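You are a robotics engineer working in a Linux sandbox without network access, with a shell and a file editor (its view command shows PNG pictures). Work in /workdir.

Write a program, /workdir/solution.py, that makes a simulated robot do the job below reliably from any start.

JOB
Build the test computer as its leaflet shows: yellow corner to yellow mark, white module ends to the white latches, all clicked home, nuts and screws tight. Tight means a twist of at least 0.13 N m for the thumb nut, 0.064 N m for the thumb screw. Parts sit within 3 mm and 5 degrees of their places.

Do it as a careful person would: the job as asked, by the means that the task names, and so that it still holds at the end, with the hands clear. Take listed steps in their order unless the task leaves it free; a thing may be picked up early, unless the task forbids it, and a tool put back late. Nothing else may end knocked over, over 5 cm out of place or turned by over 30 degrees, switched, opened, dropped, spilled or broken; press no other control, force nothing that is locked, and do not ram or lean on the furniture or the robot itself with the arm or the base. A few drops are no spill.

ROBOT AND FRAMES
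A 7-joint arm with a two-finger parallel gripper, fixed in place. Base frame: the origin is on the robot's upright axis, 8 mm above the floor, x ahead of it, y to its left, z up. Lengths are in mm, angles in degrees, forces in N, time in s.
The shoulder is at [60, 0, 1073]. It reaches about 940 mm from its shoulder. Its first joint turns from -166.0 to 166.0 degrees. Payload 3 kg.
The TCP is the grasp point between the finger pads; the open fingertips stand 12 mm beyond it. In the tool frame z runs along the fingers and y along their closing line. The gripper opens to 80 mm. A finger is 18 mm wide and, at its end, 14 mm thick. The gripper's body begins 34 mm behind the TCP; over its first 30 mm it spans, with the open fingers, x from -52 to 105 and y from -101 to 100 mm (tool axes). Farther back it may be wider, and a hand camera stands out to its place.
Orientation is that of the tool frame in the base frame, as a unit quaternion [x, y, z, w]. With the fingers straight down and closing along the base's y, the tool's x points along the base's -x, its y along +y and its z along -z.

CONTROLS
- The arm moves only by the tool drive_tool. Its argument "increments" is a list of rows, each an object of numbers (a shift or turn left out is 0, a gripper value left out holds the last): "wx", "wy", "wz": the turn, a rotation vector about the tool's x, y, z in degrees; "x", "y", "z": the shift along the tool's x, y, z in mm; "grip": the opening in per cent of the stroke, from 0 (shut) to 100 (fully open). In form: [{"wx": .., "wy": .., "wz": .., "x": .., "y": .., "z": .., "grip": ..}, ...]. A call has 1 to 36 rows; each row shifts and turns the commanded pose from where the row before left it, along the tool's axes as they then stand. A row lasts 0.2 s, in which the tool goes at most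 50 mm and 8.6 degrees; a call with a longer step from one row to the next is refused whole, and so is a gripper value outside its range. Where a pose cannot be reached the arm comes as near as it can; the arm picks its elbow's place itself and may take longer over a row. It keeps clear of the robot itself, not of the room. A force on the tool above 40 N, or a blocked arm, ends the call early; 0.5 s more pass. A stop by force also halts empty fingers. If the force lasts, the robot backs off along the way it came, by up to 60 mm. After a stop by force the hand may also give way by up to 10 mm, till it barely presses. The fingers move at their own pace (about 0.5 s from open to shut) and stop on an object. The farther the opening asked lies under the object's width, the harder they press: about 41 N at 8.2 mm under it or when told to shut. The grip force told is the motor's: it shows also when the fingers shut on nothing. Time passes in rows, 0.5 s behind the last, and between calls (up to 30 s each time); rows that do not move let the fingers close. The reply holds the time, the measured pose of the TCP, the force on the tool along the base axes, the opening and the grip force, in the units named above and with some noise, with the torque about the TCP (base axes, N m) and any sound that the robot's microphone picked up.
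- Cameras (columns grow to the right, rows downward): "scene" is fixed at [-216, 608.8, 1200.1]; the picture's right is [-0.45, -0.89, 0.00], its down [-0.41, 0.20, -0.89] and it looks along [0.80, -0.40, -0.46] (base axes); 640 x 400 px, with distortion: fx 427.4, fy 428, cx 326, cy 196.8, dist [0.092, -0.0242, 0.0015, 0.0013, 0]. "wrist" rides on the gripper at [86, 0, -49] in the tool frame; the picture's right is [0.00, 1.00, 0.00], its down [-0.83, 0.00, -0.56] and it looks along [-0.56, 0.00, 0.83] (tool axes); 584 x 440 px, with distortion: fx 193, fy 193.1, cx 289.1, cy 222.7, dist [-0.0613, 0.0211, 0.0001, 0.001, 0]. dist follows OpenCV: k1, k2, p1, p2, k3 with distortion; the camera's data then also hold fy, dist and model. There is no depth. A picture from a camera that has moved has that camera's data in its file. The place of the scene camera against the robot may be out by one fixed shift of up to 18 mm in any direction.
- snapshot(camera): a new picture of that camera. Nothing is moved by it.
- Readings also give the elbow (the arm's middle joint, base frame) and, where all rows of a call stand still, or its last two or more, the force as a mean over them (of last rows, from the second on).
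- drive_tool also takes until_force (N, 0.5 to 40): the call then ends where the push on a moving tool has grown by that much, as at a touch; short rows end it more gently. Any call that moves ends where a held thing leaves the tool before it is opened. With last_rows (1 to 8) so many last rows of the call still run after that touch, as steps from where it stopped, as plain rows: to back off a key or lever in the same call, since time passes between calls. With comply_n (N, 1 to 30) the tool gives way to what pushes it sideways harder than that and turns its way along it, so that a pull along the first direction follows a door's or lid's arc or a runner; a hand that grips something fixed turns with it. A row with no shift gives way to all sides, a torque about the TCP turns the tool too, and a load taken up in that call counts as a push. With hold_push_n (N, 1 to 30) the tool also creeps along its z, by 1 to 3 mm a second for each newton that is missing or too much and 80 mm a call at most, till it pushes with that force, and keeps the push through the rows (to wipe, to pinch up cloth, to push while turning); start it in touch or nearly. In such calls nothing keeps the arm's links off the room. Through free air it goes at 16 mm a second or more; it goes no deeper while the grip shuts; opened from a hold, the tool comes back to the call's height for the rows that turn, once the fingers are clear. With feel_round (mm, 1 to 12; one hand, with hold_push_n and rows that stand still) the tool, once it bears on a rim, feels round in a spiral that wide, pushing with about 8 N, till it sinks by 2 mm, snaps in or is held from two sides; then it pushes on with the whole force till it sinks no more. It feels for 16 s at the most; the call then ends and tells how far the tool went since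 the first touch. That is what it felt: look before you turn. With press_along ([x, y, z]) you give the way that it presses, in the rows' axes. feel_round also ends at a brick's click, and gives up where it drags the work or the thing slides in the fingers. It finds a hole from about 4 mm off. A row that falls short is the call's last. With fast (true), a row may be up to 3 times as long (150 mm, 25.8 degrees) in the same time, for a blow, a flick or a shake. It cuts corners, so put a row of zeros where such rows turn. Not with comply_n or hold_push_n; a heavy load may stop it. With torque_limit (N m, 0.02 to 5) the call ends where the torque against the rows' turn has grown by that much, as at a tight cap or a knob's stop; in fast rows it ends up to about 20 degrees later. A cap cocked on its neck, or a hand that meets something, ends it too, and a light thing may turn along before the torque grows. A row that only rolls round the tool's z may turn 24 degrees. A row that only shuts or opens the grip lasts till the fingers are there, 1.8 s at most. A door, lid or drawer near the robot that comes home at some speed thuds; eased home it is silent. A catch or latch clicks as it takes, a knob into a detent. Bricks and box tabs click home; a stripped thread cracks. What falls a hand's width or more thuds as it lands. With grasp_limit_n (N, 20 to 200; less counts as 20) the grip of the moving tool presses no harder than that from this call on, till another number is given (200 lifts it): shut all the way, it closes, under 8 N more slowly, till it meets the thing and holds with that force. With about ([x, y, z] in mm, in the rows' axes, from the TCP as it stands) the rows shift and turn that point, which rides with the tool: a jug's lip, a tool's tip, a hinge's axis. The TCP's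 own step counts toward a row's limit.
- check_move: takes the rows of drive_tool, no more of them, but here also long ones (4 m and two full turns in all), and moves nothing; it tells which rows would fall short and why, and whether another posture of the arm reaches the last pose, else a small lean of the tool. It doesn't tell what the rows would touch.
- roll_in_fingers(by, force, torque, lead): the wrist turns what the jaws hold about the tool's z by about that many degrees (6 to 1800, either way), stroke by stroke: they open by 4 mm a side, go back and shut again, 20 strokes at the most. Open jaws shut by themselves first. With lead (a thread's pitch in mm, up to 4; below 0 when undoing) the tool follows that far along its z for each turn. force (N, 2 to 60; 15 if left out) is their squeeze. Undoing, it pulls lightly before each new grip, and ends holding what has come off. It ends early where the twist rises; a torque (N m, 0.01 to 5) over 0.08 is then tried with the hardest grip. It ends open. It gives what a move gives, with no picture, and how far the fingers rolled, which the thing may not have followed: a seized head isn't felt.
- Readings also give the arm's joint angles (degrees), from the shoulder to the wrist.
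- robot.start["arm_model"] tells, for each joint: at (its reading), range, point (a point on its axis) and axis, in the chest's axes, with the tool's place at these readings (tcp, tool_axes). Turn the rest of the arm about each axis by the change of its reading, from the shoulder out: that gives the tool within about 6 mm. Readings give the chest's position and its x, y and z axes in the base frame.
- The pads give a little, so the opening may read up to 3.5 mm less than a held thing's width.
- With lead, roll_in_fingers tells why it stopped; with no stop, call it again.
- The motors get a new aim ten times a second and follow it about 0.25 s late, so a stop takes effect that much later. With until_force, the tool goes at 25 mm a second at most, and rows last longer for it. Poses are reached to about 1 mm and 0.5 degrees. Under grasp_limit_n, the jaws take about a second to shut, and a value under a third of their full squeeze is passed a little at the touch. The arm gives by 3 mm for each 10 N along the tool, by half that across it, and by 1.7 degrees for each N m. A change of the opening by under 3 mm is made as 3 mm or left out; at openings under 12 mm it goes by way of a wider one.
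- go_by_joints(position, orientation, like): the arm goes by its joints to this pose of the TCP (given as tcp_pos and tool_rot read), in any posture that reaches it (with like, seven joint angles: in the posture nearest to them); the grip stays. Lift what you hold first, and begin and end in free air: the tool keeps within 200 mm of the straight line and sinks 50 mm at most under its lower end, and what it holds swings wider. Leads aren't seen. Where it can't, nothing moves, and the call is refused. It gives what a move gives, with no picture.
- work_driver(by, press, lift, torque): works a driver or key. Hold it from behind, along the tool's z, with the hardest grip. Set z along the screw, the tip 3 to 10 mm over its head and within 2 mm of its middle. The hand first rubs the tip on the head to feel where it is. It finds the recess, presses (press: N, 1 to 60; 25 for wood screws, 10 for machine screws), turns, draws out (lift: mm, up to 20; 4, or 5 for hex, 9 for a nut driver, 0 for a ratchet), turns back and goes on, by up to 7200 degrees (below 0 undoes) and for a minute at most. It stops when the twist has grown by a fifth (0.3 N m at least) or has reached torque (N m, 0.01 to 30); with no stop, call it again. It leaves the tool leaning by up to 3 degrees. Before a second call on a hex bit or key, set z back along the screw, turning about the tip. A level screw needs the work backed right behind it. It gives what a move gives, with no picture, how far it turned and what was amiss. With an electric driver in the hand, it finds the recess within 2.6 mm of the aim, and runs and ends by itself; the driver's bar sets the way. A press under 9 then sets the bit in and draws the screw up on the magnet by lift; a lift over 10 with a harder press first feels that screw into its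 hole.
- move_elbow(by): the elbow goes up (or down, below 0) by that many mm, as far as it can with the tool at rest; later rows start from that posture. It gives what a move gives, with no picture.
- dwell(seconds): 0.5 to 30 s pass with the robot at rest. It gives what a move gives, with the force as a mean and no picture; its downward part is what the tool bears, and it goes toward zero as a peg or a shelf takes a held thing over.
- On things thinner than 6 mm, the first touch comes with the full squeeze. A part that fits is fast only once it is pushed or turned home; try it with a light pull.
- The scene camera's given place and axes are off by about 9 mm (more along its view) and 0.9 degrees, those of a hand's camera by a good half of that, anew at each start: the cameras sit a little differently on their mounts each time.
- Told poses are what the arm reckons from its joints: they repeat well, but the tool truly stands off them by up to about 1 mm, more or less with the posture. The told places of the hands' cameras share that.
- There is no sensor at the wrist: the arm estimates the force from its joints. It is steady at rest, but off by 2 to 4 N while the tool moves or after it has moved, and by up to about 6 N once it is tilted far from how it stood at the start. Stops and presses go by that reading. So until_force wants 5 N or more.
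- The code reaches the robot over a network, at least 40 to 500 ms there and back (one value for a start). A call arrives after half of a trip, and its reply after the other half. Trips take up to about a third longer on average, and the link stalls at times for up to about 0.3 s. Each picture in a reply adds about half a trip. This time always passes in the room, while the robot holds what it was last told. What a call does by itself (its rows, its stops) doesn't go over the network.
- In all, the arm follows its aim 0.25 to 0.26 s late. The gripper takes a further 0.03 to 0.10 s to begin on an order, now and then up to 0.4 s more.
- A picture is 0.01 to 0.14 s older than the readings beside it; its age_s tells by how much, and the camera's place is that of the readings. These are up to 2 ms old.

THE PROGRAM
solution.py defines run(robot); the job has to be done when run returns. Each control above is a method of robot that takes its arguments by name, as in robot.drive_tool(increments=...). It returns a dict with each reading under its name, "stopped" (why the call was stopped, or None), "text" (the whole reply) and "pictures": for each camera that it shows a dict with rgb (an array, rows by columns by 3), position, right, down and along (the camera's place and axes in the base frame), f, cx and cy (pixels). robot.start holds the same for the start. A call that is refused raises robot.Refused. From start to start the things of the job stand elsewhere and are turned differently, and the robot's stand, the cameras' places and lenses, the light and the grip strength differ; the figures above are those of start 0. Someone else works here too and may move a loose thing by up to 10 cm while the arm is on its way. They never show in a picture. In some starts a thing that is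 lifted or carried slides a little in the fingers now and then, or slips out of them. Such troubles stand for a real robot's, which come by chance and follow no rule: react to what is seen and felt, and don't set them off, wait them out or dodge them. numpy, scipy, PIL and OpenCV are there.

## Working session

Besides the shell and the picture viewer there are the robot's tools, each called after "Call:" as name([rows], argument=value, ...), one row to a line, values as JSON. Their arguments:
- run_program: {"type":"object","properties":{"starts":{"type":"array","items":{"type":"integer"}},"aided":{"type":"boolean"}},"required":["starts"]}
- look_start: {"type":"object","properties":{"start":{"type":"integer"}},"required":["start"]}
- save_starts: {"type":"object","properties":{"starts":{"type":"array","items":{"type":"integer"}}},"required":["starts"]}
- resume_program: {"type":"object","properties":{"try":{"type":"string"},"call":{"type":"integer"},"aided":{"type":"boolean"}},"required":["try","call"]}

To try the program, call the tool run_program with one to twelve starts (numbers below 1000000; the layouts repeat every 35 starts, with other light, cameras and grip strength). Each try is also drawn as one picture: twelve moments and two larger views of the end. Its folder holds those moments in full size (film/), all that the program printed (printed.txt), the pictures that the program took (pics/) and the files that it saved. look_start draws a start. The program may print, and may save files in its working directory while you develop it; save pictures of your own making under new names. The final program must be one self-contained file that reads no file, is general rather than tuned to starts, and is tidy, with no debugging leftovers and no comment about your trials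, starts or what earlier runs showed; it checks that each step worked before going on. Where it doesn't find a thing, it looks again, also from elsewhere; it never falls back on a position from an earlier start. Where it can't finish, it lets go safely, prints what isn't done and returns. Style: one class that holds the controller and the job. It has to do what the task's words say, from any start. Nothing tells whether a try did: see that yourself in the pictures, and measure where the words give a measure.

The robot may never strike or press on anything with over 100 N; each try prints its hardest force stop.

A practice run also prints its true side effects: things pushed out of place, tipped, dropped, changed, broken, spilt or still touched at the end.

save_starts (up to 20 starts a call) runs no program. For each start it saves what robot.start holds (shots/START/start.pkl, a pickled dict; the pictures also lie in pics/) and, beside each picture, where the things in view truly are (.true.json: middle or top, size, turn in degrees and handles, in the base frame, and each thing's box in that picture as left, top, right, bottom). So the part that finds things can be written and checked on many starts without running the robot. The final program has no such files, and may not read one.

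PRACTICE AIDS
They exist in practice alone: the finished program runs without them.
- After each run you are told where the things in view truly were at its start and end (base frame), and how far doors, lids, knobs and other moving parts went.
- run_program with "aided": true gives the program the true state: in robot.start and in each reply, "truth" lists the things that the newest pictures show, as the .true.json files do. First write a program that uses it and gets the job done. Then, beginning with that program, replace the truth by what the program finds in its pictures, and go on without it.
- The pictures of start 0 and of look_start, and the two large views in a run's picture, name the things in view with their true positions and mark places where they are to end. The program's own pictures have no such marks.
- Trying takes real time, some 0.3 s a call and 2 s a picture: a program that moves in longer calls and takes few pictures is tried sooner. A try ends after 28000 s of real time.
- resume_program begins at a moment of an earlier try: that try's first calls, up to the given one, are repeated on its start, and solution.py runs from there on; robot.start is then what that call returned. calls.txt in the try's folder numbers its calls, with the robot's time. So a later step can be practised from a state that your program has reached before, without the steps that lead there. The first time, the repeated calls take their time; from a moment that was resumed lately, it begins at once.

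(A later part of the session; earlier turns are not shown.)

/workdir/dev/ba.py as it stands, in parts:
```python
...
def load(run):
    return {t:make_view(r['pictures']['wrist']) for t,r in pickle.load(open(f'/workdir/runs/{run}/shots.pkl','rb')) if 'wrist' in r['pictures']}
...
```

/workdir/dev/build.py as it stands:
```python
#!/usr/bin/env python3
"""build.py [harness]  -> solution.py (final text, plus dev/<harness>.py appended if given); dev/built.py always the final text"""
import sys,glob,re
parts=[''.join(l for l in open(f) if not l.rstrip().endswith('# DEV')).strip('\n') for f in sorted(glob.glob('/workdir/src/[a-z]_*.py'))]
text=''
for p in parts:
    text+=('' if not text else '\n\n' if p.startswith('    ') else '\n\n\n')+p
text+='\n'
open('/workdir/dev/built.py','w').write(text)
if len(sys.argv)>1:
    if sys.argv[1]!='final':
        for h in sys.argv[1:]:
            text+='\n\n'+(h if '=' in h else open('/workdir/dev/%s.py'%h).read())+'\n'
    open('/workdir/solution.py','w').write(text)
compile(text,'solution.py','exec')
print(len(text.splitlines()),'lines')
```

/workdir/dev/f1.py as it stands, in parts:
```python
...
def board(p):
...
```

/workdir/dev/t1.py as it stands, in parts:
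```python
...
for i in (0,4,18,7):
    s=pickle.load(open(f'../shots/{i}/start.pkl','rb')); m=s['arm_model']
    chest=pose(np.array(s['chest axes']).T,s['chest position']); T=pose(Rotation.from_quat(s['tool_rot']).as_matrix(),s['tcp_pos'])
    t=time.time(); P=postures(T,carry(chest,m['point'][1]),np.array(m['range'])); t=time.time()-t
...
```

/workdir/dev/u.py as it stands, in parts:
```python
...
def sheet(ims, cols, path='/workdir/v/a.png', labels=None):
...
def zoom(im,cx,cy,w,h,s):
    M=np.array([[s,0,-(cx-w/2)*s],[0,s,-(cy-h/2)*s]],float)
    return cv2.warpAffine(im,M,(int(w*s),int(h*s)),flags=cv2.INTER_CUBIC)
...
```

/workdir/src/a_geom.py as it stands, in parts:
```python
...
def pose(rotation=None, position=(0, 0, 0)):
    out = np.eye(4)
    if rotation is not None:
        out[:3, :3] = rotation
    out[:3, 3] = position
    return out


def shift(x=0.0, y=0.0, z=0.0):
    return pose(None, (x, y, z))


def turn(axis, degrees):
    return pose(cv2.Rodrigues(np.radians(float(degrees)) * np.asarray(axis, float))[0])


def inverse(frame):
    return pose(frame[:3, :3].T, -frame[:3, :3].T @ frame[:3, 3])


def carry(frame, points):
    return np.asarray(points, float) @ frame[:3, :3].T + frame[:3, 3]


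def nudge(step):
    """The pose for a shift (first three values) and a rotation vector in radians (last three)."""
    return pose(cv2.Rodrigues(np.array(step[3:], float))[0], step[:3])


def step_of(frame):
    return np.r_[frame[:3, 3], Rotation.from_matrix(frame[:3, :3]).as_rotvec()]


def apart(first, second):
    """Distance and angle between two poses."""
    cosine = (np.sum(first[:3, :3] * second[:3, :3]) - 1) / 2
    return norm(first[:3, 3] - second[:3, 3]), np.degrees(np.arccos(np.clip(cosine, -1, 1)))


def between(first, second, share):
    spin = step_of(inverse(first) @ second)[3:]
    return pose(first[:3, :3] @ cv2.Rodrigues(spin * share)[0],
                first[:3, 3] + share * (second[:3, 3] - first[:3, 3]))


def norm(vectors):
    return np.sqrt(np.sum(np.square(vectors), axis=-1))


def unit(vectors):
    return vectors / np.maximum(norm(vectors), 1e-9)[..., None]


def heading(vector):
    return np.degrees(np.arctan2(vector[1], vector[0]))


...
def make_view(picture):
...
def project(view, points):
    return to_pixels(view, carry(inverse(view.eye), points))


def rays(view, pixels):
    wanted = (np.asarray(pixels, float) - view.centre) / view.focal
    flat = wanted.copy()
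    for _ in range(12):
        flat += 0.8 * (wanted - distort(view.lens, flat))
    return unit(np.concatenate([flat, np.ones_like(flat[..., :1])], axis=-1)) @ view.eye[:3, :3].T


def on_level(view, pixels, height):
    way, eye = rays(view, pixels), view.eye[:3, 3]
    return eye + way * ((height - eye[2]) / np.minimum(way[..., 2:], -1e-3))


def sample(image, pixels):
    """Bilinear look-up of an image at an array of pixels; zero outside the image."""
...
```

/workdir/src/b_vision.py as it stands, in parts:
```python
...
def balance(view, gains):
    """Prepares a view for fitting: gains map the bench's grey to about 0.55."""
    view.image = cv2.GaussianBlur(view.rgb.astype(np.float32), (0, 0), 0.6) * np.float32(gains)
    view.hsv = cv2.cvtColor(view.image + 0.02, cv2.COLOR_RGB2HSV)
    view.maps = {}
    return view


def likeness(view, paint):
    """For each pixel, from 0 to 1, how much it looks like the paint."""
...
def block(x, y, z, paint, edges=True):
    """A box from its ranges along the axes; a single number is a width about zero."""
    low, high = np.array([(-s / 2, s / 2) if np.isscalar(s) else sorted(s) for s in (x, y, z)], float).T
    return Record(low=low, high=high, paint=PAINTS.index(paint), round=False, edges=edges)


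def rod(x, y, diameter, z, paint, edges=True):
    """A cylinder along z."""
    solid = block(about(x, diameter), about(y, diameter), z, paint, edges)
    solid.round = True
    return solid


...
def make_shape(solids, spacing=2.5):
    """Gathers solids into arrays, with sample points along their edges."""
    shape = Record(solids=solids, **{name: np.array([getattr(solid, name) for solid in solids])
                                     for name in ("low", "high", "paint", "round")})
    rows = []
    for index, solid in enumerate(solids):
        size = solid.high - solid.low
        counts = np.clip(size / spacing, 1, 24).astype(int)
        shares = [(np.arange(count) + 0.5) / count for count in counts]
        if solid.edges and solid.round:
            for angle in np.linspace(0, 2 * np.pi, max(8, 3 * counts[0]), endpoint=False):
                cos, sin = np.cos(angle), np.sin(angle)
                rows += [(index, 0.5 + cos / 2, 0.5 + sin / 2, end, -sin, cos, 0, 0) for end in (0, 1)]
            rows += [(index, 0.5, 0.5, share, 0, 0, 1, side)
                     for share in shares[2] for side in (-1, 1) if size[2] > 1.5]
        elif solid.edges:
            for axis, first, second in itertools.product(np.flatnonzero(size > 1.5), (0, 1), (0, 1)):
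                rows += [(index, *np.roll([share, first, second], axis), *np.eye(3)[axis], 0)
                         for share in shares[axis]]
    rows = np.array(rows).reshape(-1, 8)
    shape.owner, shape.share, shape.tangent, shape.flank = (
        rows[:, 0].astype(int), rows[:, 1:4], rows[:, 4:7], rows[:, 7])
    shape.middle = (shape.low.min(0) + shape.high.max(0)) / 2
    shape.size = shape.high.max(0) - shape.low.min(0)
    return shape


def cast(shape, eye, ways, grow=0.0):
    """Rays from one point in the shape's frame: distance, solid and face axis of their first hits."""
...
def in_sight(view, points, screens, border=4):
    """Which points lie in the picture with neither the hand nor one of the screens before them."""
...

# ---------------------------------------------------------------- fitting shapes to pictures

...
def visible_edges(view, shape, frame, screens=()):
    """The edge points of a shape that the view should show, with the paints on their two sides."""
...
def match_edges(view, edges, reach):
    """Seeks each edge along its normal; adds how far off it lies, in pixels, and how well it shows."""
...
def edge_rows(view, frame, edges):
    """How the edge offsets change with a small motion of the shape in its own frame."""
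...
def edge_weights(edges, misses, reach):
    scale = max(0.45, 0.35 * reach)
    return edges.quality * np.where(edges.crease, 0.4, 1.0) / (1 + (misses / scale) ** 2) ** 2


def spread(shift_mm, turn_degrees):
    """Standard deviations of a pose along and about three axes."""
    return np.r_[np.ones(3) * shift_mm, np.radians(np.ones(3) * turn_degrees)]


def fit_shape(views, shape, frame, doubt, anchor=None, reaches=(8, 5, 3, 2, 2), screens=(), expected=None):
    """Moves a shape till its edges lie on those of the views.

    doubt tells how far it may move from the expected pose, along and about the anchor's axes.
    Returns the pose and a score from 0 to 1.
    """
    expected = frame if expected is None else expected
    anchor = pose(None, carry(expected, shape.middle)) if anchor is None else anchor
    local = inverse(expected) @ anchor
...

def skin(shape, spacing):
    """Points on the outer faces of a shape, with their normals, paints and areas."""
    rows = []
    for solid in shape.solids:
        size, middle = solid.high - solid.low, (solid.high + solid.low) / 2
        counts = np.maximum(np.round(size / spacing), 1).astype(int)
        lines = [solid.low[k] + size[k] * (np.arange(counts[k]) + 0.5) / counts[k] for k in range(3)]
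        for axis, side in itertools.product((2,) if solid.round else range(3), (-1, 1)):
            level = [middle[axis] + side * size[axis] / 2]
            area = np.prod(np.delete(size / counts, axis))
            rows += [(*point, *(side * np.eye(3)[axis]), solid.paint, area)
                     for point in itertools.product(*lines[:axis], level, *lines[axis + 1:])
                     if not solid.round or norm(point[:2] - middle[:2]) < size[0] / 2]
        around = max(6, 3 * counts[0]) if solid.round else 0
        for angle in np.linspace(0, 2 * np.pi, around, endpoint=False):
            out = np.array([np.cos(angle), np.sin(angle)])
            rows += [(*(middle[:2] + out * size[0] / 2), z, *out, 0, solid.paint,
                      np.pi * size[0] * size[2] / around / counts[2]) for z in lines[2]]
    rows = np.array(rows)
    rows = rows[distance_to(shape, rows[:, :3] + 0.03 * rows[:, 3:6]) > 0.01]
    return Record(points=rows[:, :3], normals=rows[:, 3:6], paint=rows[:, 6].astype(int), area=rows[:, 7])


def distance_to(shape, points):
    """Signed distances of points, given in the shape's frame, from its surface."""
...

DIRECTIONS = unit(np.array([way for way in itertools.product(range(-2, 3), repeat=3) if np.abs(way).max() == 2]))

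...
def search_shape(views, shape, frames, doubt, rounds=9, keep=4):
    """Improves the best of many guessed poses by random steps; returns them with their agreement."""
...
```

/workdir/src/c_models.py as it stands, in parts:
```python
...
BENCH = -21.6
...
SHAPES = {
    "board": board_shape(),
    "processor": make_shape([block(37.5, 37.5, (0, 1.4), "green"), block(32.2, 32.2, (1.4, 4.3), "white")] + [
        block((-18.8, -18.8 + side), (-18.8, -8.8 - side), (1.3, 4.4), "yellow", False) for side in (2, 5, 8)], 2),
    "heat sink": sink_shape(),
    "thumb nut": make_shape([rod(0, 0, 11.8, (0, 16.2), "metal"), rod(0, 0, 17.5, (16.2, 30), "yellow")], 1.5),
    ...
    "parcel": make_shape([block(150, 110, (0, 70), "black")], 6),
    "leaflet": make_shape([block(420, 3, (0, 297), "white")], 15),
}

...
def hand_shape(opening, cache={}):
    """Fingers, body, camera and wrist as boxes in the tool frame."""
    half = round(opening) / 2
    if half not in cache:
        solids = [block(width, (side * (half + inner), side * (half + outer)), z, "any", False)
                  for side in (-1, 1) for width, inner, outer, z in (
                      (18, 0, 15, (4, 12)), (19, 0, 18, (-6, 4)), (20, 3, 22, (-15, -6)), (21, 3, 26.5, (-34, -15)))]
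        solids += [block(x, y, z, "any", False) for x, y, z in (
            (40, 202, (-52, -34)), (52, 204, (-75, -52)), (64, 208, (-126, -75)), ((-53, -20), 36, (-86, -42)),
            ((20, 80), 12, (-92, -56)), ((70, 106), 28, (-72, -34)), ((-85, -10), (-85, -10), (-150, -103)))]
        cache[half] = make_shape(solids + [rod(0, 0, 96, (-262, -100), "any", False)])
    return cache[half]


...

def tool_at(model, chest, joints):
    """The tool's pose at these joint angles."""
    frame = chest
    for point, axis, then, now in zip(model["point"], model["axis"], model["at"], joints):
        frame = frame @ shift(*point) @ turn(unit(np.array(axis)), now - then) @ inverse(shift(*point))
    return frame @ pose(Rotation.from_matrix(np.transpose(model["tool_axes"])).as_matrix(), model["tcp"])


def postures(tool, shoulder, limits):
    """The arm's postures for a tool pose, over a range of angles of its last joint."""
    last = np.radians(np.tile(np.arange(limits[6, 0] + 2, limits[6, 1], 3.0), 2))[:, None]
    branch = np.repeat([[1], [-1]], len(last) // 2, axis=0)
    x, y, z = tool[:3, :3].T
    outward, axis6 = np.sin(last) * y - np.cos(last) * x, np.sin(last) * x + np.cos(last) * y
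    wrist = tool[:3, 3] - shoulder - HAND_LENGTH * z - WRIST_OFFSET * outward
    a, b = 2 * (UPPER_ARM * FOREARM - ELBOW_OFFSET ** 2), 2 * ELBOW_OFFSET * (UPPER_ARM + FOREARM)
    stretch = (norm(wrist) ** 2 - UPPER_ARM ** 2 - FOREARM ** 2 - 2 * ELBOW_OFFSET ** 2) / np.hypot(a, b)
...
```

View /workdir/v/a.png

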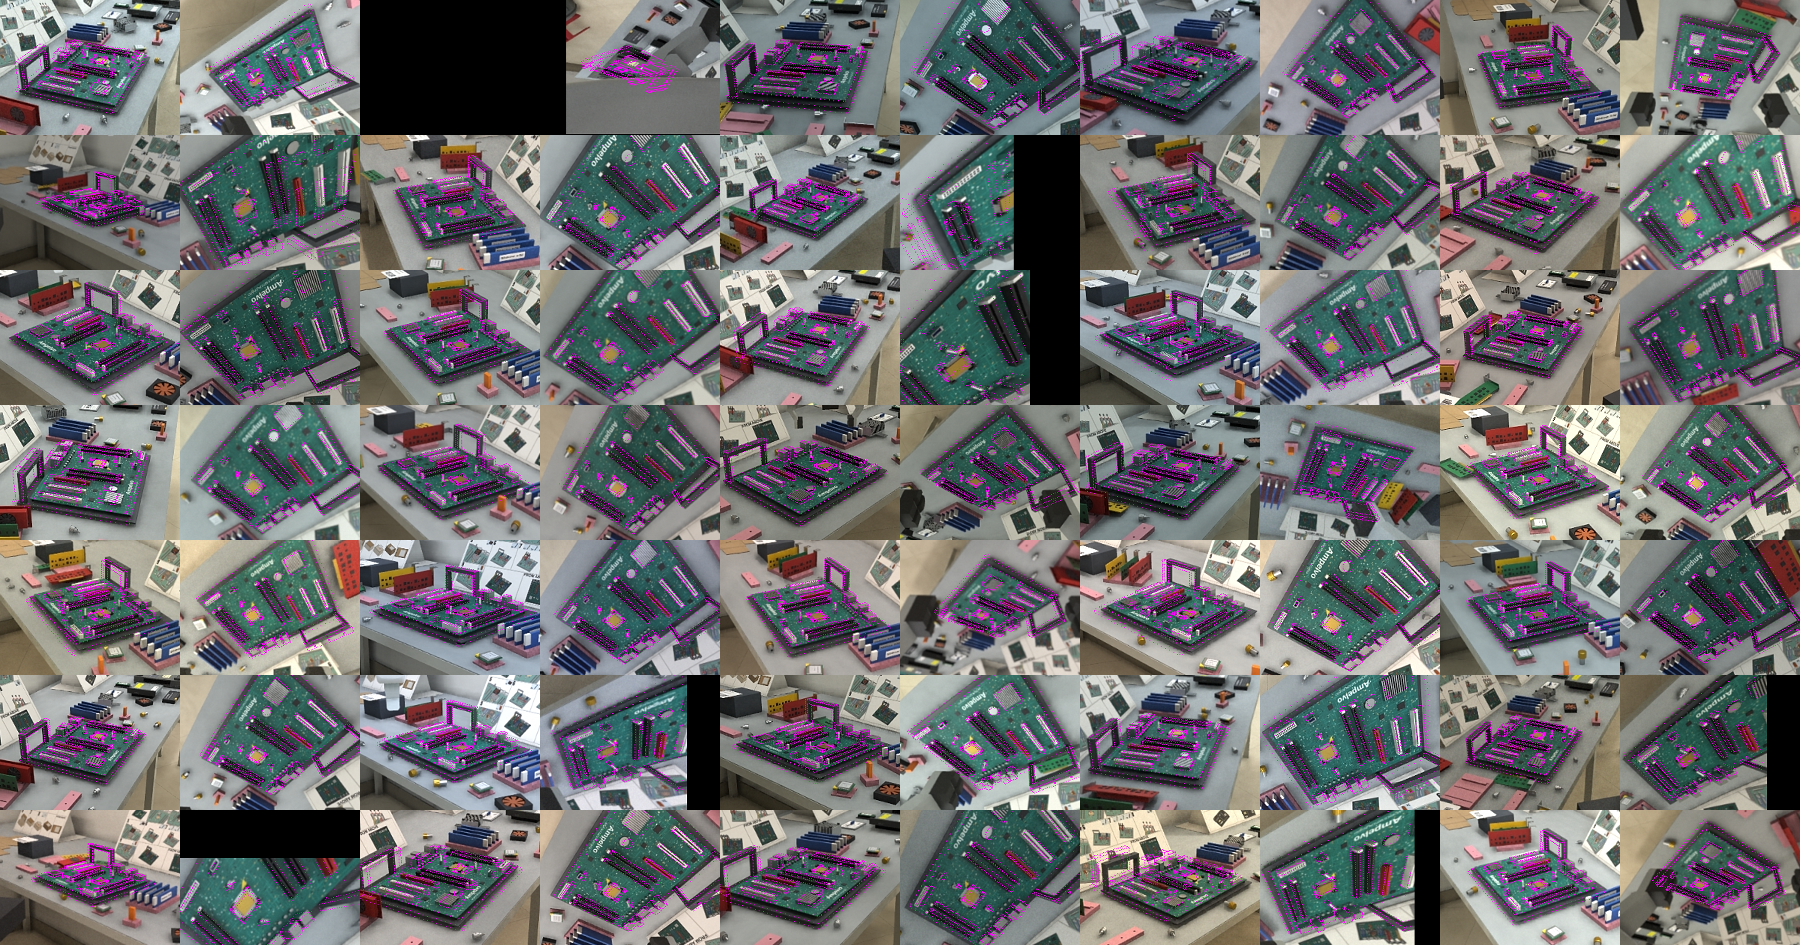

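```bash
cd /workdir && python3 - <<'EOF'
import re
s=open('src/c_models.py').read()
a=s.index('def tool_at'); b=s.index('def postures')
s=s[:a]+s[b:]
s=s.rstrip()+'''


DOWNWARD = pose(np.diag([-1.0, 1.0, -1.0]))


def from_polar(shoulder, values):
    """The tool pose for bearing, radius, height, sideward and inward lean, and roll."""
    bearing, radius, height, sideward, inward, roll = values
    return (shift(*shoulder[:2]) @ turn(Z, bearing) @ nudge([radius, 0, height, *np.radians([sideward, inward, 0])])
            @ DOWNWARD @ turn(Z, roll))


def to_polar(shoulder, tool, last_joint):
    """The reverse of from_polar, with the roll counted as the last joint counts it."""
    place = tool[:3, 3] - shoulder
    z = turn(Z, -heading(place))[:3, :3] @ tool[:3, 2]
    lean = unit(np.cross(z, Z)) * np.degrees(np.arccos(np.clip(-z[2], -1, 1)))
    values = np.array([heading(place), norm(place[:2]), tool[2, 3], lean[0], lean[1], last_joint])
    values[5] += heading((inverse(from_polar(shoulder, values)) @ tool)[:, 0])
    return values


def subdivide(poses, stride, swing=7.8):
    """Evenly spaced poses from the first of the given ones through the others."""
    steps = []
    for start, end in zip(poses, poses[1:]):
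        count = max(1, int(np.ceil(max(np.divide(apart(start, end), (stride, swing))))))
        steps += [between(start, end, (k + 1) / count) for k in range(count)]
    return steps
'''
open('src/c_models.py','w').write(s)
s=open('src/b_vision.py').read()
s=s.replace('''DIRECTIONS = unit(''','''def outline(shape):
    """Points along all edges of a shape."""
    if not hasattr(shape, "outline"):
        points = []
        for solid in shape.solids:
            size, middle = solid.high - solid.low, (solid.high + solid.low) / 2
            lines = [np.linspace(solid.low[k], solid.high[k], int(size[k] / shape.spacing) + 2) for k in range(3)]
            if solid.round:
                points += [(*(middle[:2] + size[0] / 2 * np.array([np.cos(angle), np.sin(angle)])), z)
                           for angle in np.arange(12) * np.pi / 6 for z in (*lines[2][:-1:3], solid.high[2])]
            else:
                ends = list(zip(solid.low, solid.high))
                for axis in range(3):
                    points += itertools.product(*ends[:axis], lines[axis], *ends[axis + 1:])
        shape.outline = np.unique(np.round(points, 1), axis=0)
    return shape.outline


def gap(first, first_frame, second, second_frame, limit):
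    """The distance between two shapes, or the limit if that is less."""
    reach = (norm(first.size) + norm(second.size)) / 2
    if norm(carry(first_frame, first.middle) - carry(second_frame, second.middle)) < reach + limit:
        relative = inverse(first_frame) @ second_frame
        for shape, other, frame in ((first, second, relative), (second, first, inverse(relative))):
            points = carry(frame, outline(other))
            near = np.all(np.abs(points - shape.middle) < shape.size / 2 + limit, axis=1)
            if near.any():
                limit = min(limit, distance_to(shape, points[near]).min())
    return limit


def blobs(mask, least):
    """The middles of a mask's connected regions, the largest first."""
    _, _, stats, middles = cv2.connectedComponentsWithStats(mask.astype(np.uint8))
    areas = stats[:, cv2.CC_STAT_AREA]
    return [middles[k] for k in 1 + np.argsort(-areas[1:]) if areas[k] >= least]


def fit_mount(views, shape, frame, error, reaches):
    """Fits the camera's error on its mount together with the pose of a level shape seen from all round."""
    doubt = np.r_[spread(30, (0.03, 0.03, 5)), spread(8, 1)]
    score = 0.0
    for reach in reaches:
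        found, rows = [], []
        for view in views:
            view.eye = view.told @ error
            found.append(match_edges(view, visible_edges(view, shape, frame), reach))
            own = edge_rows(view, frame, found[-1])
            rows.append(np.hstack([own, -own @ adjoint(inverse(frame) @ view.eye)]))
        level = pose(turn(Z, heading(frame[:, 0]))[:3, :3], frame[:3, 3])
        step, score = solve_edges(found, np.vstack(rows), reach, doubt,
                                  np.r_[step_of(inverse(level) @ frame), step_of(error)])
        frame, error = frame @ nudge(step[:6]), error @ nudge(step[6:])
    for view in views:
        view.eye = view.told @ error
    return frame, error, score


DIRECTIONS = unit(''')
s=s.replace("shape = Record(solids=solids, **{name: np.array([getattr(solid, name) for solid in solids])\n                                     for name in (\"low\", \"high\", \"paint\", \"round\")})",
"shape = Record(solids=solids, spacing=spacing, **{name: np.array([getattr(solid, name) for solid in solids])\n                                                      for name in (\"low\", \"high\", \"paint\", \"round\")})")
a=s.index('def fit_shape'); b=s.index('def skin')
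s=s[:a]+'''def solve_edges(found, rows, reach, doubt, gone):
    """The step that brings matched edges together, heedless of outliers, and the share that then fit."""
    edges = Record(**{name: np.concatenate([getattr(each, name) for each in found])
                      for name in ("offset", "quality", "crease")})
    step = np.zeros(len(doubt))
    if len(rows) < 8:
        return step, 0.0
    for width in (3, 1.5, 1, 1):
        weights = edge_weights(edges, edges.offset - rows @ step, reach * width)
        step = np.linalg.solve((rows.T * weights) @ rows + np.diag(doubt ** -2.0),
                               (rows.T * weights) @ edges.offset - gone / doubt ** 2)
    close = edges.quality * np.exp(-0.5 * ((edges.offset - rows @ step) / 0.7) ** 2)
    return step, np.average(close, weights=np.where(edges.crease, 0.2, 1.0))


def fit_shape(views, shape, frame, doubt, anchor=None, reaches=(8, 5, 3, 2, 2), screens=(), expected=None):
    """Moves a shape till its edges lie on those of the views.

    doubt tells how far it may move from the expected pose, along and about the anchor's axes.
    Returns the pose and a score from 0 to 1.
    """
    expected = frame if expected is None else expected
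    anchor = pose(None, carry(expected, shape.middle)) if anchor is None else anchor
    local = inverse(expected) @ anchor
    score = 0.0
    for reach in reaches:
        found = [match_edges(view, visible_edges(view, shape, frame, screens), reach) for view in views]
        rows = np.vstack([edge_rows(view, frame, each) for view, each in zip(views, found)]) @ adjoint(local)
        step, score = solve_edges(found, rows, reach, doubt, step_of(inverse(anchor) @ frame @ local))
        frame = frame @ local @ nudge(step) @ inverse(local)
    return frame, score


'''+s[b:]
open('src/b_vision.py','w').write(s)
s=open('src/a_geom.py').read()
s=s.replace('''def apart(''','''def adjoint(frame):
    """Converts small motions from the axes of a pose to those that it is given in."""
    out = np.zeros((6, 6))
    out[:3, :3] = out[3:, 3:] = frame[:3, :3]
    out[:3, 3:] = np.cross(frame[:3, 3], frame[:3, :3].T).T
    return out


def apart(''')
open('src/a_geom.py','w').write(s)
s=open('src/c_models.py').read()
s=s.replace('''make_shape(solids + [rod(0, 0, 96, (-262, -100), "any", False)])''','''make_shape(solids + [rod(0, 0, 96, (-262, -100), "any", False)], 60)''')
open('src/c_models.py','w').write(s)
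EOF
cat > src/e_arm.py <<'EOF'
class Builder:
    """The controller of the arm and its camera, and the job that they do."""

    def __init__(self, robot):
        self.robot = robot
        model = robot.start["arm_model"]
        self.shoulder = np.add(robot.start["chest position"], model["point"][0])
        self.limits = np.array(model["range"])
        self.note(robot.start)
        self.lose_aim()
        self.mount = inverse(self.tool) @ make_view(robot.start["pictures"]["wrist"]).told
        self.mount_error = np.eye(4)
        self.gains = None
        self.masks = {}
        self.board = None
        self.bench = None
        self.things = []
        self.held = None

    # ------------------------------------------------------------ moving

    def note(self, reply):
        self.reading = reply
        self.tool = pose(Rotation.from_quat(reply["tool_rot"]).as_matrix(), reply["tcp_pos"])
        self.opening = reply["opening"]
        return reply

    def lose_aim(self):
        self.aim, self.aim_doubt = self.tool, np.diag(spread(1.0, 0.5) ** 2)

    def rows_for(self, poses, opening=None):
        """The rows that lead through the poses, and the commanded pose at their end."""
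        aim, rows = self.aim, []
        for goal in poses:
            step = step_of(inverse(aim) @ goal)
            step = np.round(np.r_[step[:3], np.degrees(step[3:])], 1)
            aim = aim @ nudge(np.r_[step[:3], np.radians(step[3:])])
            rows.append(dict(zip(("x", "y", "z", "wx", "wy", "wz"), step.tolist())))
            if opening is not None:
                rows[-1]["grip"] = float(np.clip(opening / 0.8, 0, 100))
        return rows, aim

    def drive(self, poses, opening=None, **options):
        """Sends one row for each pose and keeps track of the commanded pose; tells whether all were run."""
        for first in range(0, len(poses), 36):
            rows, aim = self.rows_for(poses[first:first + 36], opening)
            carried = adjoint(inverse(aim) @ self.aim)
            self.aim, self.aim_doubt = aim, carried @ self.aim_doubt @ carried.T
            self.note(self.robot.drive_tool(increments=rows, **options))
            if self.reading["stopped"] or "hold_push_n" in options or "comply_n" in options:
                self.lose_aim()
            if self.reading["stopped"]:
                return False
        return True

    def glide(self, *goals, stride=45, opening=None, rest=1, **options):
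        """Moves in straight lines through free air; the pose reached tells more about the commanded one."""
        if not self.drive(subdivide([self.aim, *goals], stride) + [goals[-1]] * rest, opening, **options):
            return False
        distance, angle = apart(self.aim, self.tool)
        if distance > 12 or angle > 2:
            self.lose_aim()
            return False
        doubt = self.aim_doubt + np.diag(spread(0.05, 0.01) ** 2)
        gain = doubt @ np.linalg.inv(doubt + np.diag(spread(0.32, 0.2) ** 2))
        self.aim = self.aim @ nudge(gain @ step_of(inverse(self.aim) @ self.tool))
        self.aim_doubt = doubt - gain @ doubt
        if apart(self.aim, self.tool)[0] > 1.2:
            self.lose_aim()
        return True

    def settle(self, goal, **options):
        """Moves to a pose nearby, as exactly as the arm can."""
        for _ in range(3):
            if not self.glide(goal, **options):
                raise RuntimeError("the way was blocked")
            distance, angle = apart(goal, self.tool)
            if distance < 0.8 and angle < 0.5:
                return

    def posture(self, tool):
        """A comfortable posture for a tool pose, or None."""
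        found = postures(tool, self.shoulder, self.limits)
        strain = np.abs(found.swivel) + 6 * np.maximum(12 - found.slack, 0)
        if len(strain) == 0 or strain.min() > 60:
            return None
        best = np.argmin(strain)
        return Record(joints=found.joints[best], wrist=found.wrist[best], elbow=found.elbow[best], strain=strain[best])

    def room(self, shape, frame, limit, ignore=()):
        """How far a shape is from the things on the bench, up to a limit."""
        for thing in self.things:
            if thing.frame is not None and thing is not self.held and not any(thing is each for each in ignore):
                limit = gap(shape, frame, thing.shape, thing.frame, limit)
        return limit

    def lowest(self, tool, opening):
        return carry(tool, outline(hand_shape(opening)))[:, 2].min()

    def clearance(self, tool, opening, limit=20.0, ignore=()):
        """How far the hand is from the bench and what is on it, up to a limit."""
        return self.room(hand_shape(opening), tool, min(limit, self.lowest(tool, opening) - self.bench), ignore)

    def reachable(self, tool):
        found = self.posture(tool)
        return found is not None and all(
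            joint[2] > self.bench + 90 and self.room(SHAPES["joint"], shift(*joint), 1.0) > 0
            for joint in (found.wrist, found.elbow, (found.wrist + found.elbow) / 2))

    def routes(self, goal, joints):
        """Ways to a pose that lead up, round the shoulder and down, the lowest first."""
        ends = [to_polar(self.shoulder, self.aim, self.reading["joint angles"][6]),
                to_polar(self.shoulder, goal, joints[6])]
        shares = np.linspace(0, 1, 41)[:, None]
        for lift, inward in ((0, 0), (40, 0), (40, 70), (90, 130), (150, 60), (40, -90)):
            values = ends[0] + shares * (ends[1] - ends[0])
            values[:, 1] -= inward * np.minimum(1, 3 * np.sin(np.pi * shares[:, 0]))
            path = []
            for tool in (from_polar(self.shoulder, each) for each in values):
                low = self.lowest(tool, self.opening)
                if self.held:
                    low = min(low, carry(tool @ self.held.grip, outline(self.held.shape))[:, 2].min())
                path.append(shift(z=max(0, self.bench + CRUISE + lift - low)) @ tool)
            path = subdivide([self.aim, *path, goal], 7, 1.3)
            kept = [self.aim]
            for tool, following in zip(path, path[1:]):
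                if max(np.divide(apart(kept[-1], following), (44, 7.7))) > 1:
                    kept.append(tool)
            yield kept[1:] + [goal]

    def free(self, tool, limit):
        room = self.clearance(tool, self.opening, limit)
        return self.room(self.held.shape, tool @ self.held.grip, room) if self.held else room

    def in_reach(self, path):
        rows = self.rows_for(path[::-(len(path) // 36 + 1)][::-1])[0]
        return "would fall short" not in self.robot.check_move(increments=rows)

    def travel(self, goal, opening=None):
        """Goes to a pose anywhere over the bench."""
        found = self.posture(goal)
        if found is None:
            raise RuntimeError("a pose is out of reach")
        needed = min(self.free(self.aim, 18), self.free(goal, 18)) - 3
        distance, angle = apart(self.aim, goal)
        direct = [subdivide([self.aim, goal], 25)] if distance < 110 and angle < 40 else []
        for path in itertools.chain(direct, self.routes(goal, found.joints)):
            if all(self.free(tool, 18) > needed and self.reachable(tool) for tool in path[:-1]) and self.in_reach(path):
                if not self.glide(*path, opening=opening, rest=2):
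                    raise RuntimeError("the way was blocked")
                break
        else:
            self.go_by_joints(goal, found.joints, opening)
        if apart(goal, self.tool)[0] > 1.5:
            self.glide(goal)

    def go_by_joints(self, goal, joints, opening):
        """The high way round, which also brings the arm into a fresh posture."""
        start, end = (shift(z=max(0, self.bench + 330 - tool[2, 3])) @ tool for tool in (self.aim, goal))
        self.glide(start)
        self.note(self.robot.go_by_joints(position=end[:3, 3].tolist(), like=joints.tolist(),
                                          orientation=Rotation.from_matrix(end[:3, :3]).as_quat().tolist()))
        self.lose_aim()
        if self.reading["stopped"] or not self.glide(goal, opening=opening, rest=2):
            raise RuntimeError("the way was blocked")
EOF
cat > src/f_sight.py <<'EOF'
    # ------------------------------------------------------------ seeing

    def prepare(self, picture, on_hand=True):
        """A picture as a view, with the camera's true place and the parts that the hand hides."""
        view = make_view(picture)
        balance(view, self.gains if on_hand and self.gains is not None else 0.55 / np.median(view.rgb))
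        view.screens, view.clear = [], np.ones(view.rgb.shape[:2], np.float32)
        if on_hand:
            view.eye, view.tool = view.told @ self.mount_error, view.told @ inverse(self.mount)
            view.screens = [(hand_shape(self.opening), view.tool, 1.0)]
            view.clear = uncovered(view)
        return view

    def snap(self, camera="wrist"):
        return self.prepare(self.robot.snapshot(camera=camera)["pictures"][camera], camera == "wrist")

    def viewpoint(self, target, way, distance, leans=(0, -20, -38, 20), rolls=range(-195, 110, 15), ideal=22):
        """The nearest tool pose whose camera sees the target from the given side, well clear of the fingers."""
        bearing, now = heading(target - self.shoulder), self.reading["joint angles"][6]
        homeward = unit(self.shoulder + 250 * Z - target)
        options = []
        for lean, roll, (share, farther) in itertools.product(
                leans, rolls, ((0, 1), (0, 1.3), (0.3, 1.2), (0.5, 1.6), (0.7, 2.2))):
            toward = unit((1 - share) * unit(np.asarray(way, float)) + share * homeward)
            tool = from_polar(self.shoulder, (bearing, 0, 0, 0, lean, roll))
            tool[:3, 3] = target + toward * distance * farther - tool[:3, :3] @ self.mount[:3, 3]
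            right, down, along = -toward @ (tool @ self.mount)[:3, :3]
            above, aside = np.degrees(np.arctan2([-down, abs(right)], along))
            if -5 < above < 37 and aside < 35:
                cost = abs(roll - now) + 2 * abs(above - ideal) + 1.5 * aside + 500 * share + 300 * farther
                options.append((cost, len(options), tool))
        for _, _, tool in sorted(options):
            if self.reachable(shift(*-12 * homeward) @ tool) and self.reachable(tool) and self.free(tool, 20) > 15:
                return tool
        return None

    def look(self, target, way=Z, distance=150.0, **wishes):
        tool = self.viewpoint(np.asarray(target, float), way, distance, **wishes)
        if tool is None:
            return []
        self.travel(tool, None if self.held else 80)
        return [self.snap()]

    def spot_board(self, views):
        """The likeliest pose of the board, which faces the robot, in these views."""
        guesses = []
        for view in views:
            for pixel in blobs(cv2.blur(likeness(view, "teal"), (13, 13)) > 0.2, 300)[:3]:
                for drop in range(190, 440, 25):
                    place = on_level(view, pixel, self.shoulder[2] - drop)
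                    if norm(place[:2] - self.shoulder[:2]) < 800:
                        guesses += [shift(*place) @ turn(Z, heading(place) - yaw) for yaw in range(15, 166, 10)]
        found = search_shape(views, SHAPES["board"], guesses, spread(15, (0, 0, 6)), rounds=14) if guesses else []
        return found[0] if found and found[0].share > 0.1 else None

    def set_board(self, frame):
        self.board, self.bench = frame, frame[2, 3] + BENCH
        self.things[:2] = [Record(kind=kind, shape=SHAPES[kind], frame=frame @ place)
                           for kind, place in (("board", np.eye(4)), ("leaflets", LEAFLETS))]

    def white_balance(self, views):
        """Takes the bench round the board for grey."""
        ring = [(x, y, BENCH) for x in range(-200, 201, 10) for y in range(-200, 220, 10) if y < -145 or y > 190]
        colours = []
        for view in views:
            points = carry(self.board, ring)
            points = points[in_sight(view, points, [(SHAPES["board"], self.board, 3.0)])]
            colours.append(sample(view.rgb.astype(np.float32), project(view, points)))
        self.gains = 0.55 / np.median(np.vstack(colours), axis=0)
        for view in views:
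            balance(view, self.gains)

    def find_board(self):
        """Finds the board, and on it the true place of the hand's camera."""
        height = self.tool[2, 3]
        views = [self.prepare(self.robot.start["pictures"][name], name == "wrist") for name in ("scene", "wrist")]
        for bearing in (None, 30, -20, 75, -65):
            if bearing is not None:
                self.travel(from_polar(self.shoulder, (bearing, 430, height, 0, 0, 0)))
                views = [self.snap()]
            found = self.spot_board(views)
            self.bench, self.things = height - 300, []
            if found is None:
                continue
            place = found.frame[:3, 3] - self.shoulder
            views = views[-1:]
            for inward, roll in ((110, 0), (0, -35)):
                self.travel(from_polar(self.shoulder, (heading(place), norm(place[:2]) - inward,
                                                       min(height, found.frame[2, 3] + 240), 0, 0, roll)))
                views.append(self.snap())
            self.set_board(found.frame)
            self.white_balance(views)
            found = self.spot_board(views)
            if found is not None and found.share > 0.35 and self.calibrate(views[1:], found.frame):
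                return
        raise RuntimeError("the board was not found")

    def calibrate(self, views, frame):
        """Looks at the board from all round; tells whether the pictures agree."""
        shape = SHAPES["board"]
        self.set_board(fit_shape(views[-1:], shape, frame, spread(20, (0.01, 0.01, 5)), reaches=(10, 7, 5, 3, 2))[0])
        score = 0.0
        for roll, way in ((-80, (0.1, -0.1, 1)), (-110, (-0.5, -0.3, 1)), (-180, (0, -0.25, 1)), (-170, (0, 0.35, 1)),
                          (0, (0, -0.55, 1)), (10, (0, 0.1, 1)), (85, (0.1, -0.3, 1))):
            views += self.look(self.board[:3, 3], self.board[:3, :3] @ way, 215, rolls=(roll,), ideal=12)
            frame, self.mount_error, score = fit_mount(views, shape, self.board, self.mount_error, (12, 8, 5, 3))
            self.set_board(frame)
        self.white_balance(views)
        frame, self.mount_error, score = fit_mount(views, shape, self.board, self.mount_error, (3, 2, 1.5))
        self.set_board(frame)
        self.overview = views
        print("calibration", len(views), score, np.round(step_of(self.mount_error), 3), frame[:3, 3], heading(frame[:, 0]))  # DEVX
        return score > 0.15

    def survey(self):
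        """Pictures of the whole work area."""
        views = []
        for x, y in ((-250, -90), (-430, -60), (-380, 130), (-130, 170), (130, 170), (330, 130), (480, 40), (300, -90)):
            views += self.look(carry(self.board, (x, y, BENCH)), Z, 230)
        return views
EOF
cat > src/z_run.py <<'EOF'
def run(robot):
    Builder(robot).build()
EOF
python3 - <<'EOF'
s=open('/workdir/src/b_vision.py').read()
s=s.replace('''# ---------------------------------------------------------------- fitting shapes''','''def uncovered(view):
    """For each pixel 1, or 0 where one of the view's screens covers it."""
    height, width = view.rgb.shape[:2]
    ways = rays(view, np.stack(np.meshgrid(np.arange(1.5, width, 4), np.arange(1.5, height, 4)), axis=-1))
    clear = np.ones(ways.shape[:2], np.float32)
    for shape, frame, grow in view.screens:
        hits = cast(shape, carry(inverse(frame), view.eye[:3, 3]), ways.reshape(-1, 3) @ frame[:3, :3], grow)[1]
        clear[hits.reshape(clear.shape) >= 0] = 0
    return cv2.resize(clear, (width, height))


# ---------------------------------------------------------------- fitting shapes''')
open('/workdir/src/b_vision.py','w').write(s)
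s=open('/workdir/src/c_models.py').read()
s=s.replace('''    "leaflet": make_shape([block(420, 3, (0, 297), "white")], 15),
}''','''    "leaflets": make_shape([block(1800, (0, 100), (0, 300), "white", False)], 25),
    "joint": make_shape([rod(0, 0, 150, 130, "any", False)], 60),
}
LEAFLETS = shift(0, 250, BENCH) @ turn(X, -26)
CRUISE = 115.0''')
open('/workdir/src/c_models.py','w').write(s)
EOF
cat > dev/h_base.py <<'EOF'
import pickle, time, traceback, os
np.set_printoptions(suppress=True, precision=2, linewidth=200)
def fmt(F):
    return '%s ypr %s' % (np.round(F[:3, 3], 1), np.round(Rotation.from_matrix(F[:3, :3]).as_euler('ZYX', degrees=True), 1))
class Spy:
    """wraps the robot: counts calls, logs them, stores pictures"""
    def __init__(s, robot, n0=0):
        s._r = robot; s.start = robot.start; s.Refused = robot.Refused; s.n = n0; s.log = open('log.txt', 'w'); s.owner = None; s.t0 = time.time(); s.t = 0
        s.truth = robot.start.get('truth')
    def __getattr__(s, name):
        f = getattr(s._r, name)
        def call(**kw):
            s.n += 1
            try: r = f(**kw)
            except s.Refused as e:
                s.log.write('%d %s REFUSED %s\n' % (s.n, name, e)); s.log.flush(); raise
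            s.t = r.get('t', s.t)
            k = {a: (b if a != 'increments' else '%d rows grip %s' % (len(b), b[-1].get('grip'))) for a, b in kw.items()}
            skip = ('text', 'pictures', 'truth', 'elbow', 'chest position', 'chest axes', 'tool_rot', 'taken')
            s.log.write('%d [%.0f] %s %s -> %s\n' % (s.n, time.time() - s.t0, name, k, {a: b for a, b in r.items() if a not in skip and b is not None})); s.log.flush()
            if name == 'snapshot':
                s.truth = r.get('truth'); o = s.owner
                pic = dict(r['pictures'][kw['camera']]); pic['rgb'] = cv2.imencode('.png', pic['rgb'])[1]
                pickle.dump(dict(n=s.n, cam=kw['camera'], pic=pic, truth=s.truth, opening=o.opening, held=o.held and (o.held.kind, o.held.grip)), open('shots.pkl', 'ab'))
            return r
        return call
def say(*a):
    SPY.log.write('# %d t=%.0f ' % (SPY.n, SPY.t) + ' '.join(str(x) for x in a) + '\n'); SPY.log.flush()
def state(b):
    d = {k: v for k, v in vars(b).items() if k not in ('robot', 'overview', 'masks', 'reading') and not callable(v)}
    d['reading'] = {k: v for k, v in b.reading.items() if k != 'pictures'}
    return d
def checkpoint(b, tag):
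    say('CHECKPOINT', tag); pickle.dump(state(b), open('cp_%d.pkl' % SPY.n, 'wb'))
def begin(robot, cp=None):
    global SPY
    SPY = Spy(robot, int(cp.split('_')[-1]) if cp else 0)
    if cp:
        b = Builder.__new__(Builder); vars(b).update(pickle.load(open('/workdir/runs/%s.pkl' % cp, 'rb'))); b.robot = SPY; b.overview = []
        if 'tcp_pos' in robot.start: b.note(robot.start)
    else:
        b = Builder(SPY)
    SPY.owner = b
    return b
EOF
cat > dev/h_survey.py <<'EOF'
def run(robot):
    b = begin(robot); print('wall', time.strftime('%X'))
    b.find_board(); checkpoint(b, 'board')
    b.survey(); checkpoint(b, 'survey')
    print('wall', time.strftime('%X'), SPY.t)
EOF
python3 dev/build.py h_base h_survey
```

```text
1082 lines
```

Call:
run_program(starts=[2,1], aided=true)

```text
start 2: the program ran to its end; ended at 69 s after 52 calls; force stops 0; side effects: none; picture: runs/009_start2/film.png
truly, at the start (base frame, mm): processor middle [521.0, 28.0, 762.0], turned -47.0 degrees; heat sink middle [774.0, 48.0, 767.0], turned -47.0 degrees; thumb nut middle [813.0, 173.0, 756.0], turned 74.0 degrees; cooler fan middle [681.0, -71.0, 755.0], turned 82.0 degrees; long memory module middle [659.0, 173.0, 772.0], turned -47.0 degrees; long memory module middle [677.0, 154.0, 772.0], turned -47.0 degrees; long memory module middle [695.0, 135.0, 772.0], turned -47.0 degrees; long memory module middle [712.0, 116.0, 772.0], turned -47.0 degrees; graphics card middle [124.0, 385.0, 758.0], turned -75.0 degrees; network card middle [203.0, 513.0, 759.0], turned -138.0 degrees; sound card middle [390.0, 567.0, 756.0], turned -158.0 degrees; thumb screw middle [267.0, 371.0, 754.0], turned -125.0 degrees; thumb screw middle [127.0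, 528.0, 754.0], turned 96.0 degrees; thumb screw middle [366.0, 449.0, 754.0], turned -63.0 degrees; boot stick middle [582.0, -53.0, 774.0], turned -47.0 degrees; mainboard test frame middle [461.0, 284.0, 793.0], turned -47.0 degrees
truly, at the end (base frame, mm): processor middle [521.0, 28.0, 762.0], turned -47.0 degrees; heat sink middle [774.0, 48.0, 767.0], turned -47.0 degrees; thumb nut middle [813.0, 173.0, 756.0], turned 74.0 degrees; cooler fan middle [681.0, -71.0, 755.0], turned 82.0 degrees; long memory module middle [659.0, 173.0, 772.0], turned -47.0 degrees; long memory module middle [677.0, 154.0, 772.0], turned -47.0 degrees; long memory module middle [695.0, 135.0, 772.0], turned -47.0 degrees; long memory module middle [712.0, 116.0, 772.0], turned -47.0 degrees; graphics card middle [124.0, 385.0, 758.0], turned -75.0 degrees; network card middle [203.0, 513.0, 759.0], turned -138.0 degrees; sound card middle [390.0, 567.0, 756.0], turned -158.0 degrees; thumb screw middle [267.0, 371.0, 754.0], turned -125.0 degrees; thumb screw middle [127.0, 528.0, 754.0], turned 96.0 degrees; thumb screw middle [366.0, 449.0, 754.0], turned -63.0 degrees; boot stick middle [582.0, -53.0, 774.0], turned -47.0 degrees; processor rest middle [521.0, 28.0, 753.0], turned -47.0 degrees
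wall 23:32:48
calibration 8 0.4389053202609818 [ 0.73  2.94 -7.55 -0.   -0.    0.  ] [455.1  278.11 768.99] -47.506761731491956
wall 23:33:32 68.9

start 1: the program ran to its end; ended at 68 s after 51 calls; force stops 0; side effects: none; picture: runs/009_start1/film.png
truly, at the start (base frame, mm): processor middle [591.0, 95.0, 746.0], turned -63.0 degrees; heat sink middle [811.0, 59.0, 752.0], turned -55.0 degrees; thumb nut middle [721.0, 350.0, 740.0], turned 97.0 degrees; thumb nut middle [812.0, 164.0, 740.0], turned -132.0 degrees; cooler fan middle [667.0, 21.0, 739.0], turned -52.0 degrees; long memory module middle [706.0, 240.0, 756.0], turned -42.0 degrees; long memory module middle [725.0, 223.0, 756.0], turned -42.0 degrees; long memory module middle [745.0, 206.0, 756.0], turned -42.0 degrees; long memory module middle [764.0, 188.0, 756.0], turned -42.0 degrees; graphics card middle [391.0, 494.0, 747.0], turned 51.0 degrees; network card middle [395.0, 635.0, 772.0], turned -54.0 degrees; sound card middle [365.0, 669.0, 772.0], turned -54.0 degrees; thumb screw middle [295.0, 500.0, 738.0], turned 96.0 degrees; thumb screw middle [263.0, 399.0, 738.0], turned 72.0 degrees; thumb screw middle [221.0, 442.0, 738.0], turned 164.0 degrees; boot stick middle [628.0, -23.0, 759.0], turned -49.0 degrees
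truly, at the end (base frame, mm): processor middle [591.0, 95.0, 746.0], turned -63.0 degrees; heat sink middle [811.0, 59.0, 752.0], turned -55.0 degrees; thumb nut middle [721.0, 350.0, 740.0], turned 97.0 degrees; thumb nut middle [812.0, 164.0, 740.0], turned -132.0 degrees; cooler fan middle [667.0, 21.0, 739.0], turned -52.0 degrees; long memory module middle [706.0, 240.0, 756.0], turned -42.0 degrees; long memory module middle [725.0, 223.0, 756.0], turned -42.0 degrees; long memory module middle [745.0, 206.0, 756.0], turned -42.0 degrees; long memory module middle [764.0, 188.0, 756.0], turned -42.0 degrees; graphics card middle [391.0, 494.0, 747.0], turned 51.0 degrees; network card middle [395.0, 635.0, 772.0], turned -54.0 degrees; sound card middle [365.0, 669.0, 772.0], turned -54.0 degrees; thumb screw middle [295.0, 500.0, 738.0], turned 96.0 degrees; thumb screw middle [263.0, 399.0, 738.0], turned 72.0 degrees; thumb screw middle [221.0, 442.0, 738.0], turned 164.0 degrees; boot stick middle [628.0, -23.0, 759.0], turned -49.0 degrees
wall 23:32:48
calibration 8 0.40759018779989 [ 2.72  5.22 -6.21 -0.01  0.01  0.  ] [492.61 331.47 753.25] -49.137404276612706
wall 23:33:30 68.2
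```

```bash
cd /workdir && cat > dev/d.py <<'EOF'
import sys,glob,time; sys.path[:0]=['/workdir/dev']
from u import sheet,zoom,pickle
from built import *
np.set_printoptions(suppress=True,precision=2,linewidth=190)
def fmt(F):
    return '%s ypr %s'%(np.round(F[:3,3],1),np.round(Rotation.from_matrix(F[:3,:3]).as_euler('ZYX',degrees=True),1))
def shots(run):
    f=open(f'/workdir/runs/{run}/shots.pkl','rb'); out=[]
    try:
        while 1: out.append(pickle.load(f))
    except EOFError: return out
def cps(run): return sorted(int(x.split('_')[-1][:-4]) for x in glob.glob(f'/workdir/runs/{run}/cp_*.pkl'))
def builder(run,n=None):
    b=Builder.__new__(Builder); c=cps(run); n=c[-1] if n is None else max([k for k in c if k<=n] or c[:1])
    vars(b).update(pickle.load(open(f'/workdir/runs/{run}/cp_{n}.pkl','rb')))
    for t in b.things: t.shape=SHAPES.get(t.kind,t.shape)
    return b
def view(b,s):
    p=dict(s['pic']); p['rgb']=cv2.imdecode(p['rgb'],1); b.opening=s['opening']; h=b.held; b.held=None
    v=b.prepare(p,s['cam']=='wrist'); b.held=h; v.n=s['n']; v.truth=s['truth']; v.held=s['held']; return v
def ortho(v,F,xr,yr,res,img=None):
    xs=np.arange(xr[0],xr[1],res); ys=np.arange(yr[1],yr[0],-res)
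    P=carry(F,np.stack(list(np.meshgrid(xs,ys))+[np.zeros((len(ys),len(xs)))],-1)); px=project(v,P).astype(np.float32)
    w=cv2.remap(cv2.erode(v.clear,np.ones((7,7)),borderValue=0),px,None,1)*unit(v.eye[:3,3]-P)[...,2]
    return cv2.remap(np.clip(v.image*255,0,255).astype(np.uint8) if img is None else img,px,None,cv2.INTER_LINEAR),w
def mosaic(vs,F,xr=(-620,700),yr=(-290,400),res=1.5):
    o=[ortho(v,F,xr,yr,res) for v in vs]; k=np.argmax([w for _,w in o],0)
    return np.take_along_axis(np.array([i for i,_ in o]),k[None,...,None],0)[0].copy()
def draw(v,shape,F,size=300,pad=14,screens=(),marks=True):
    px=project(v,carry(F,outline(shape))); lo=np.maximum(px.min(0)-pad,-20); hi=np.minimum(px.max(0)+pad,(604,460))
    if (hi<=lo).any(): return np.zeros((10,10,3),np.uint8)
    c=(lo+hi)/2; w=max(hi-lo); lo=c-w/2; scale=size/w
    im=zoom(np.clip(v.image*255,0,255).astype(np.uint8),*c,w,w,scale); e=visible_edges(v,shape,F,screens)
    for p,n,cr in zip(e.pixels,e.normal,e.crease):
        q=(p-lo)*scale; t=np.array([n[1],-n[0]])*1.0
        if marks: cv2.line(im,tuple(np.int32((q-t)*16)),tuple(np.int32((q+t)*16)),(0,255,255) if cr else (255,0,255),1,cv2.LINE_AA,4)
    return im
EOF
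python3 -c "
import sys; sys.path[:0]=['dev']
from d import *
ims=[]
for r in ('009_start2','009_start1'):
    b=builder(r); vs=[view(b,s) for s in shots(r)]
    ims.append(mosaic(vs,b.board@shift(z=BENCH)))
sheet(ims,2)
sheet([cv2.resize((v.rgb*(0.6+0.4*v.clear[...,None])).astype(np.uint8),None,fx=.6,fy=.6,interpolation=3) for v in vs],4,'v/b.png',[v.n for v in vs])
"; cut -c1-330 runs/009_start1/log.txt | head -14
```

```text
1 [1] check_move {'increments': '6 rows grip None'} -> {'every row is in reach': ''}
2 [2] drive_tool {'increments': '8 rows grip None'} -> {'t': 2.9, 'tcp_pos': [401.6, 262.1, 988.2], 'force': [-1.0, 1.2, -2.8], 'mean force': [-0.63, 1.14, -2.31], 'ft_torque': [-0.08, -0.1, 0.22], 'opening': 80.0, 'grip_force': 0.2, 'joint angles': [50.8, -13.7, -13.5, 146.8, -4.0, 46.7, 2.9], "joints allow a turn about the too
3 [2] snapshot {'camera': 'wrist'} -> {}
4 [3] check_move {'increments': '5 rows grip None'} -> {'every row is in reach': ''}
5 [3] drive_tool {'increments': '7 rows grip None'} -> {'t': 5.4, 'tcp_pos': [488.7, 330.1, 987.4], 'force': [-0.4, 1.8, -1.4], 'mean force': [-0.02, 1.6, -1.31], 'ft_torque': [0.02, 0.02, 0.21], 'opening': 80.0, 'grip_force': 0.0, 'joint angles': [52.2, 4.7, -14.8, 126.0, 1.6, 49.3, -36.3], "joints allow a turn about the tool's
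6 [4] snapshot {'camera': 'wrist'} -> {}
7 [5] check_move {'increments': '7 rows grip None'} -> {'every row is in reach': ''}
8 [6] drive_tool {'increments': '9 rows grip 100.0'} -> {'t': 8.9, 'tcp_pos': [454.5, 373.6, 907.0], 'force': [0.4, -0.2, -0.8], 'mean force': [0.06, -0.02, -1.09], 'ft_torque': [0.16, 0.1, 0.06], 'opening': 80.0, 'grip_force': 0.0, 'joint angles': [54.6, 13.1, -11.2, 128.5, 4.3, 38.7, -76.3], "joints allow a turn about the tool
9 [7] snapshot {'camera': 'wrist'} -> {}
10 [8] check_move {'increments': '35 rows grip None'} -> {'every row is in reach': ''}
11 [11] drive_tool {'increments': '36 rows grip 100.0'} -> {'t': 17.7, 'tcp_pos': [423.1, 273.3, 861.0], 'force': [-1.6, -0.8, -1.9], 'ft_torque': [0.21, -0.1, 0.01], 'opening': 80.0, 'grip_force': 0.1, 'joint angles': [85.5, 13.2, -42.9, 142.0, 160.0, 10.1, 29.8], "joints allow a turn about the tool's z of": [90.0, -190.0]}
12 [12] drive_tool {'increments': '1 rows grip 100.0'} -> {'t': 18.5, 'tcp_pos': [423.1, 273.4, 860.9], 'force': [-1.6, -0.7, -1.9], 'mean force': [-1.56, -0.65, -1.83], 'ft_torque': [0.21, -0.09, 0.02], 'opening': 80.0, 'grip_force': 0.1, 'joint angles': [85.5, 13.2, -42.9, 142.0, 160.0, 10.1, 29.7], "joints allow a turn about 
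13 [12] snapshot {'camera': 'wrist'} -> {}
14 [13] check_move {'increments': '6 rows grip None'} -> {'would fall short': 'row 5, 6 (row 5: joint 5, 6 at its end (1 is at the shoulder); short by 17.0 mm and 7.0 degrees; another posture of the arm reaches the last pose)'}
```

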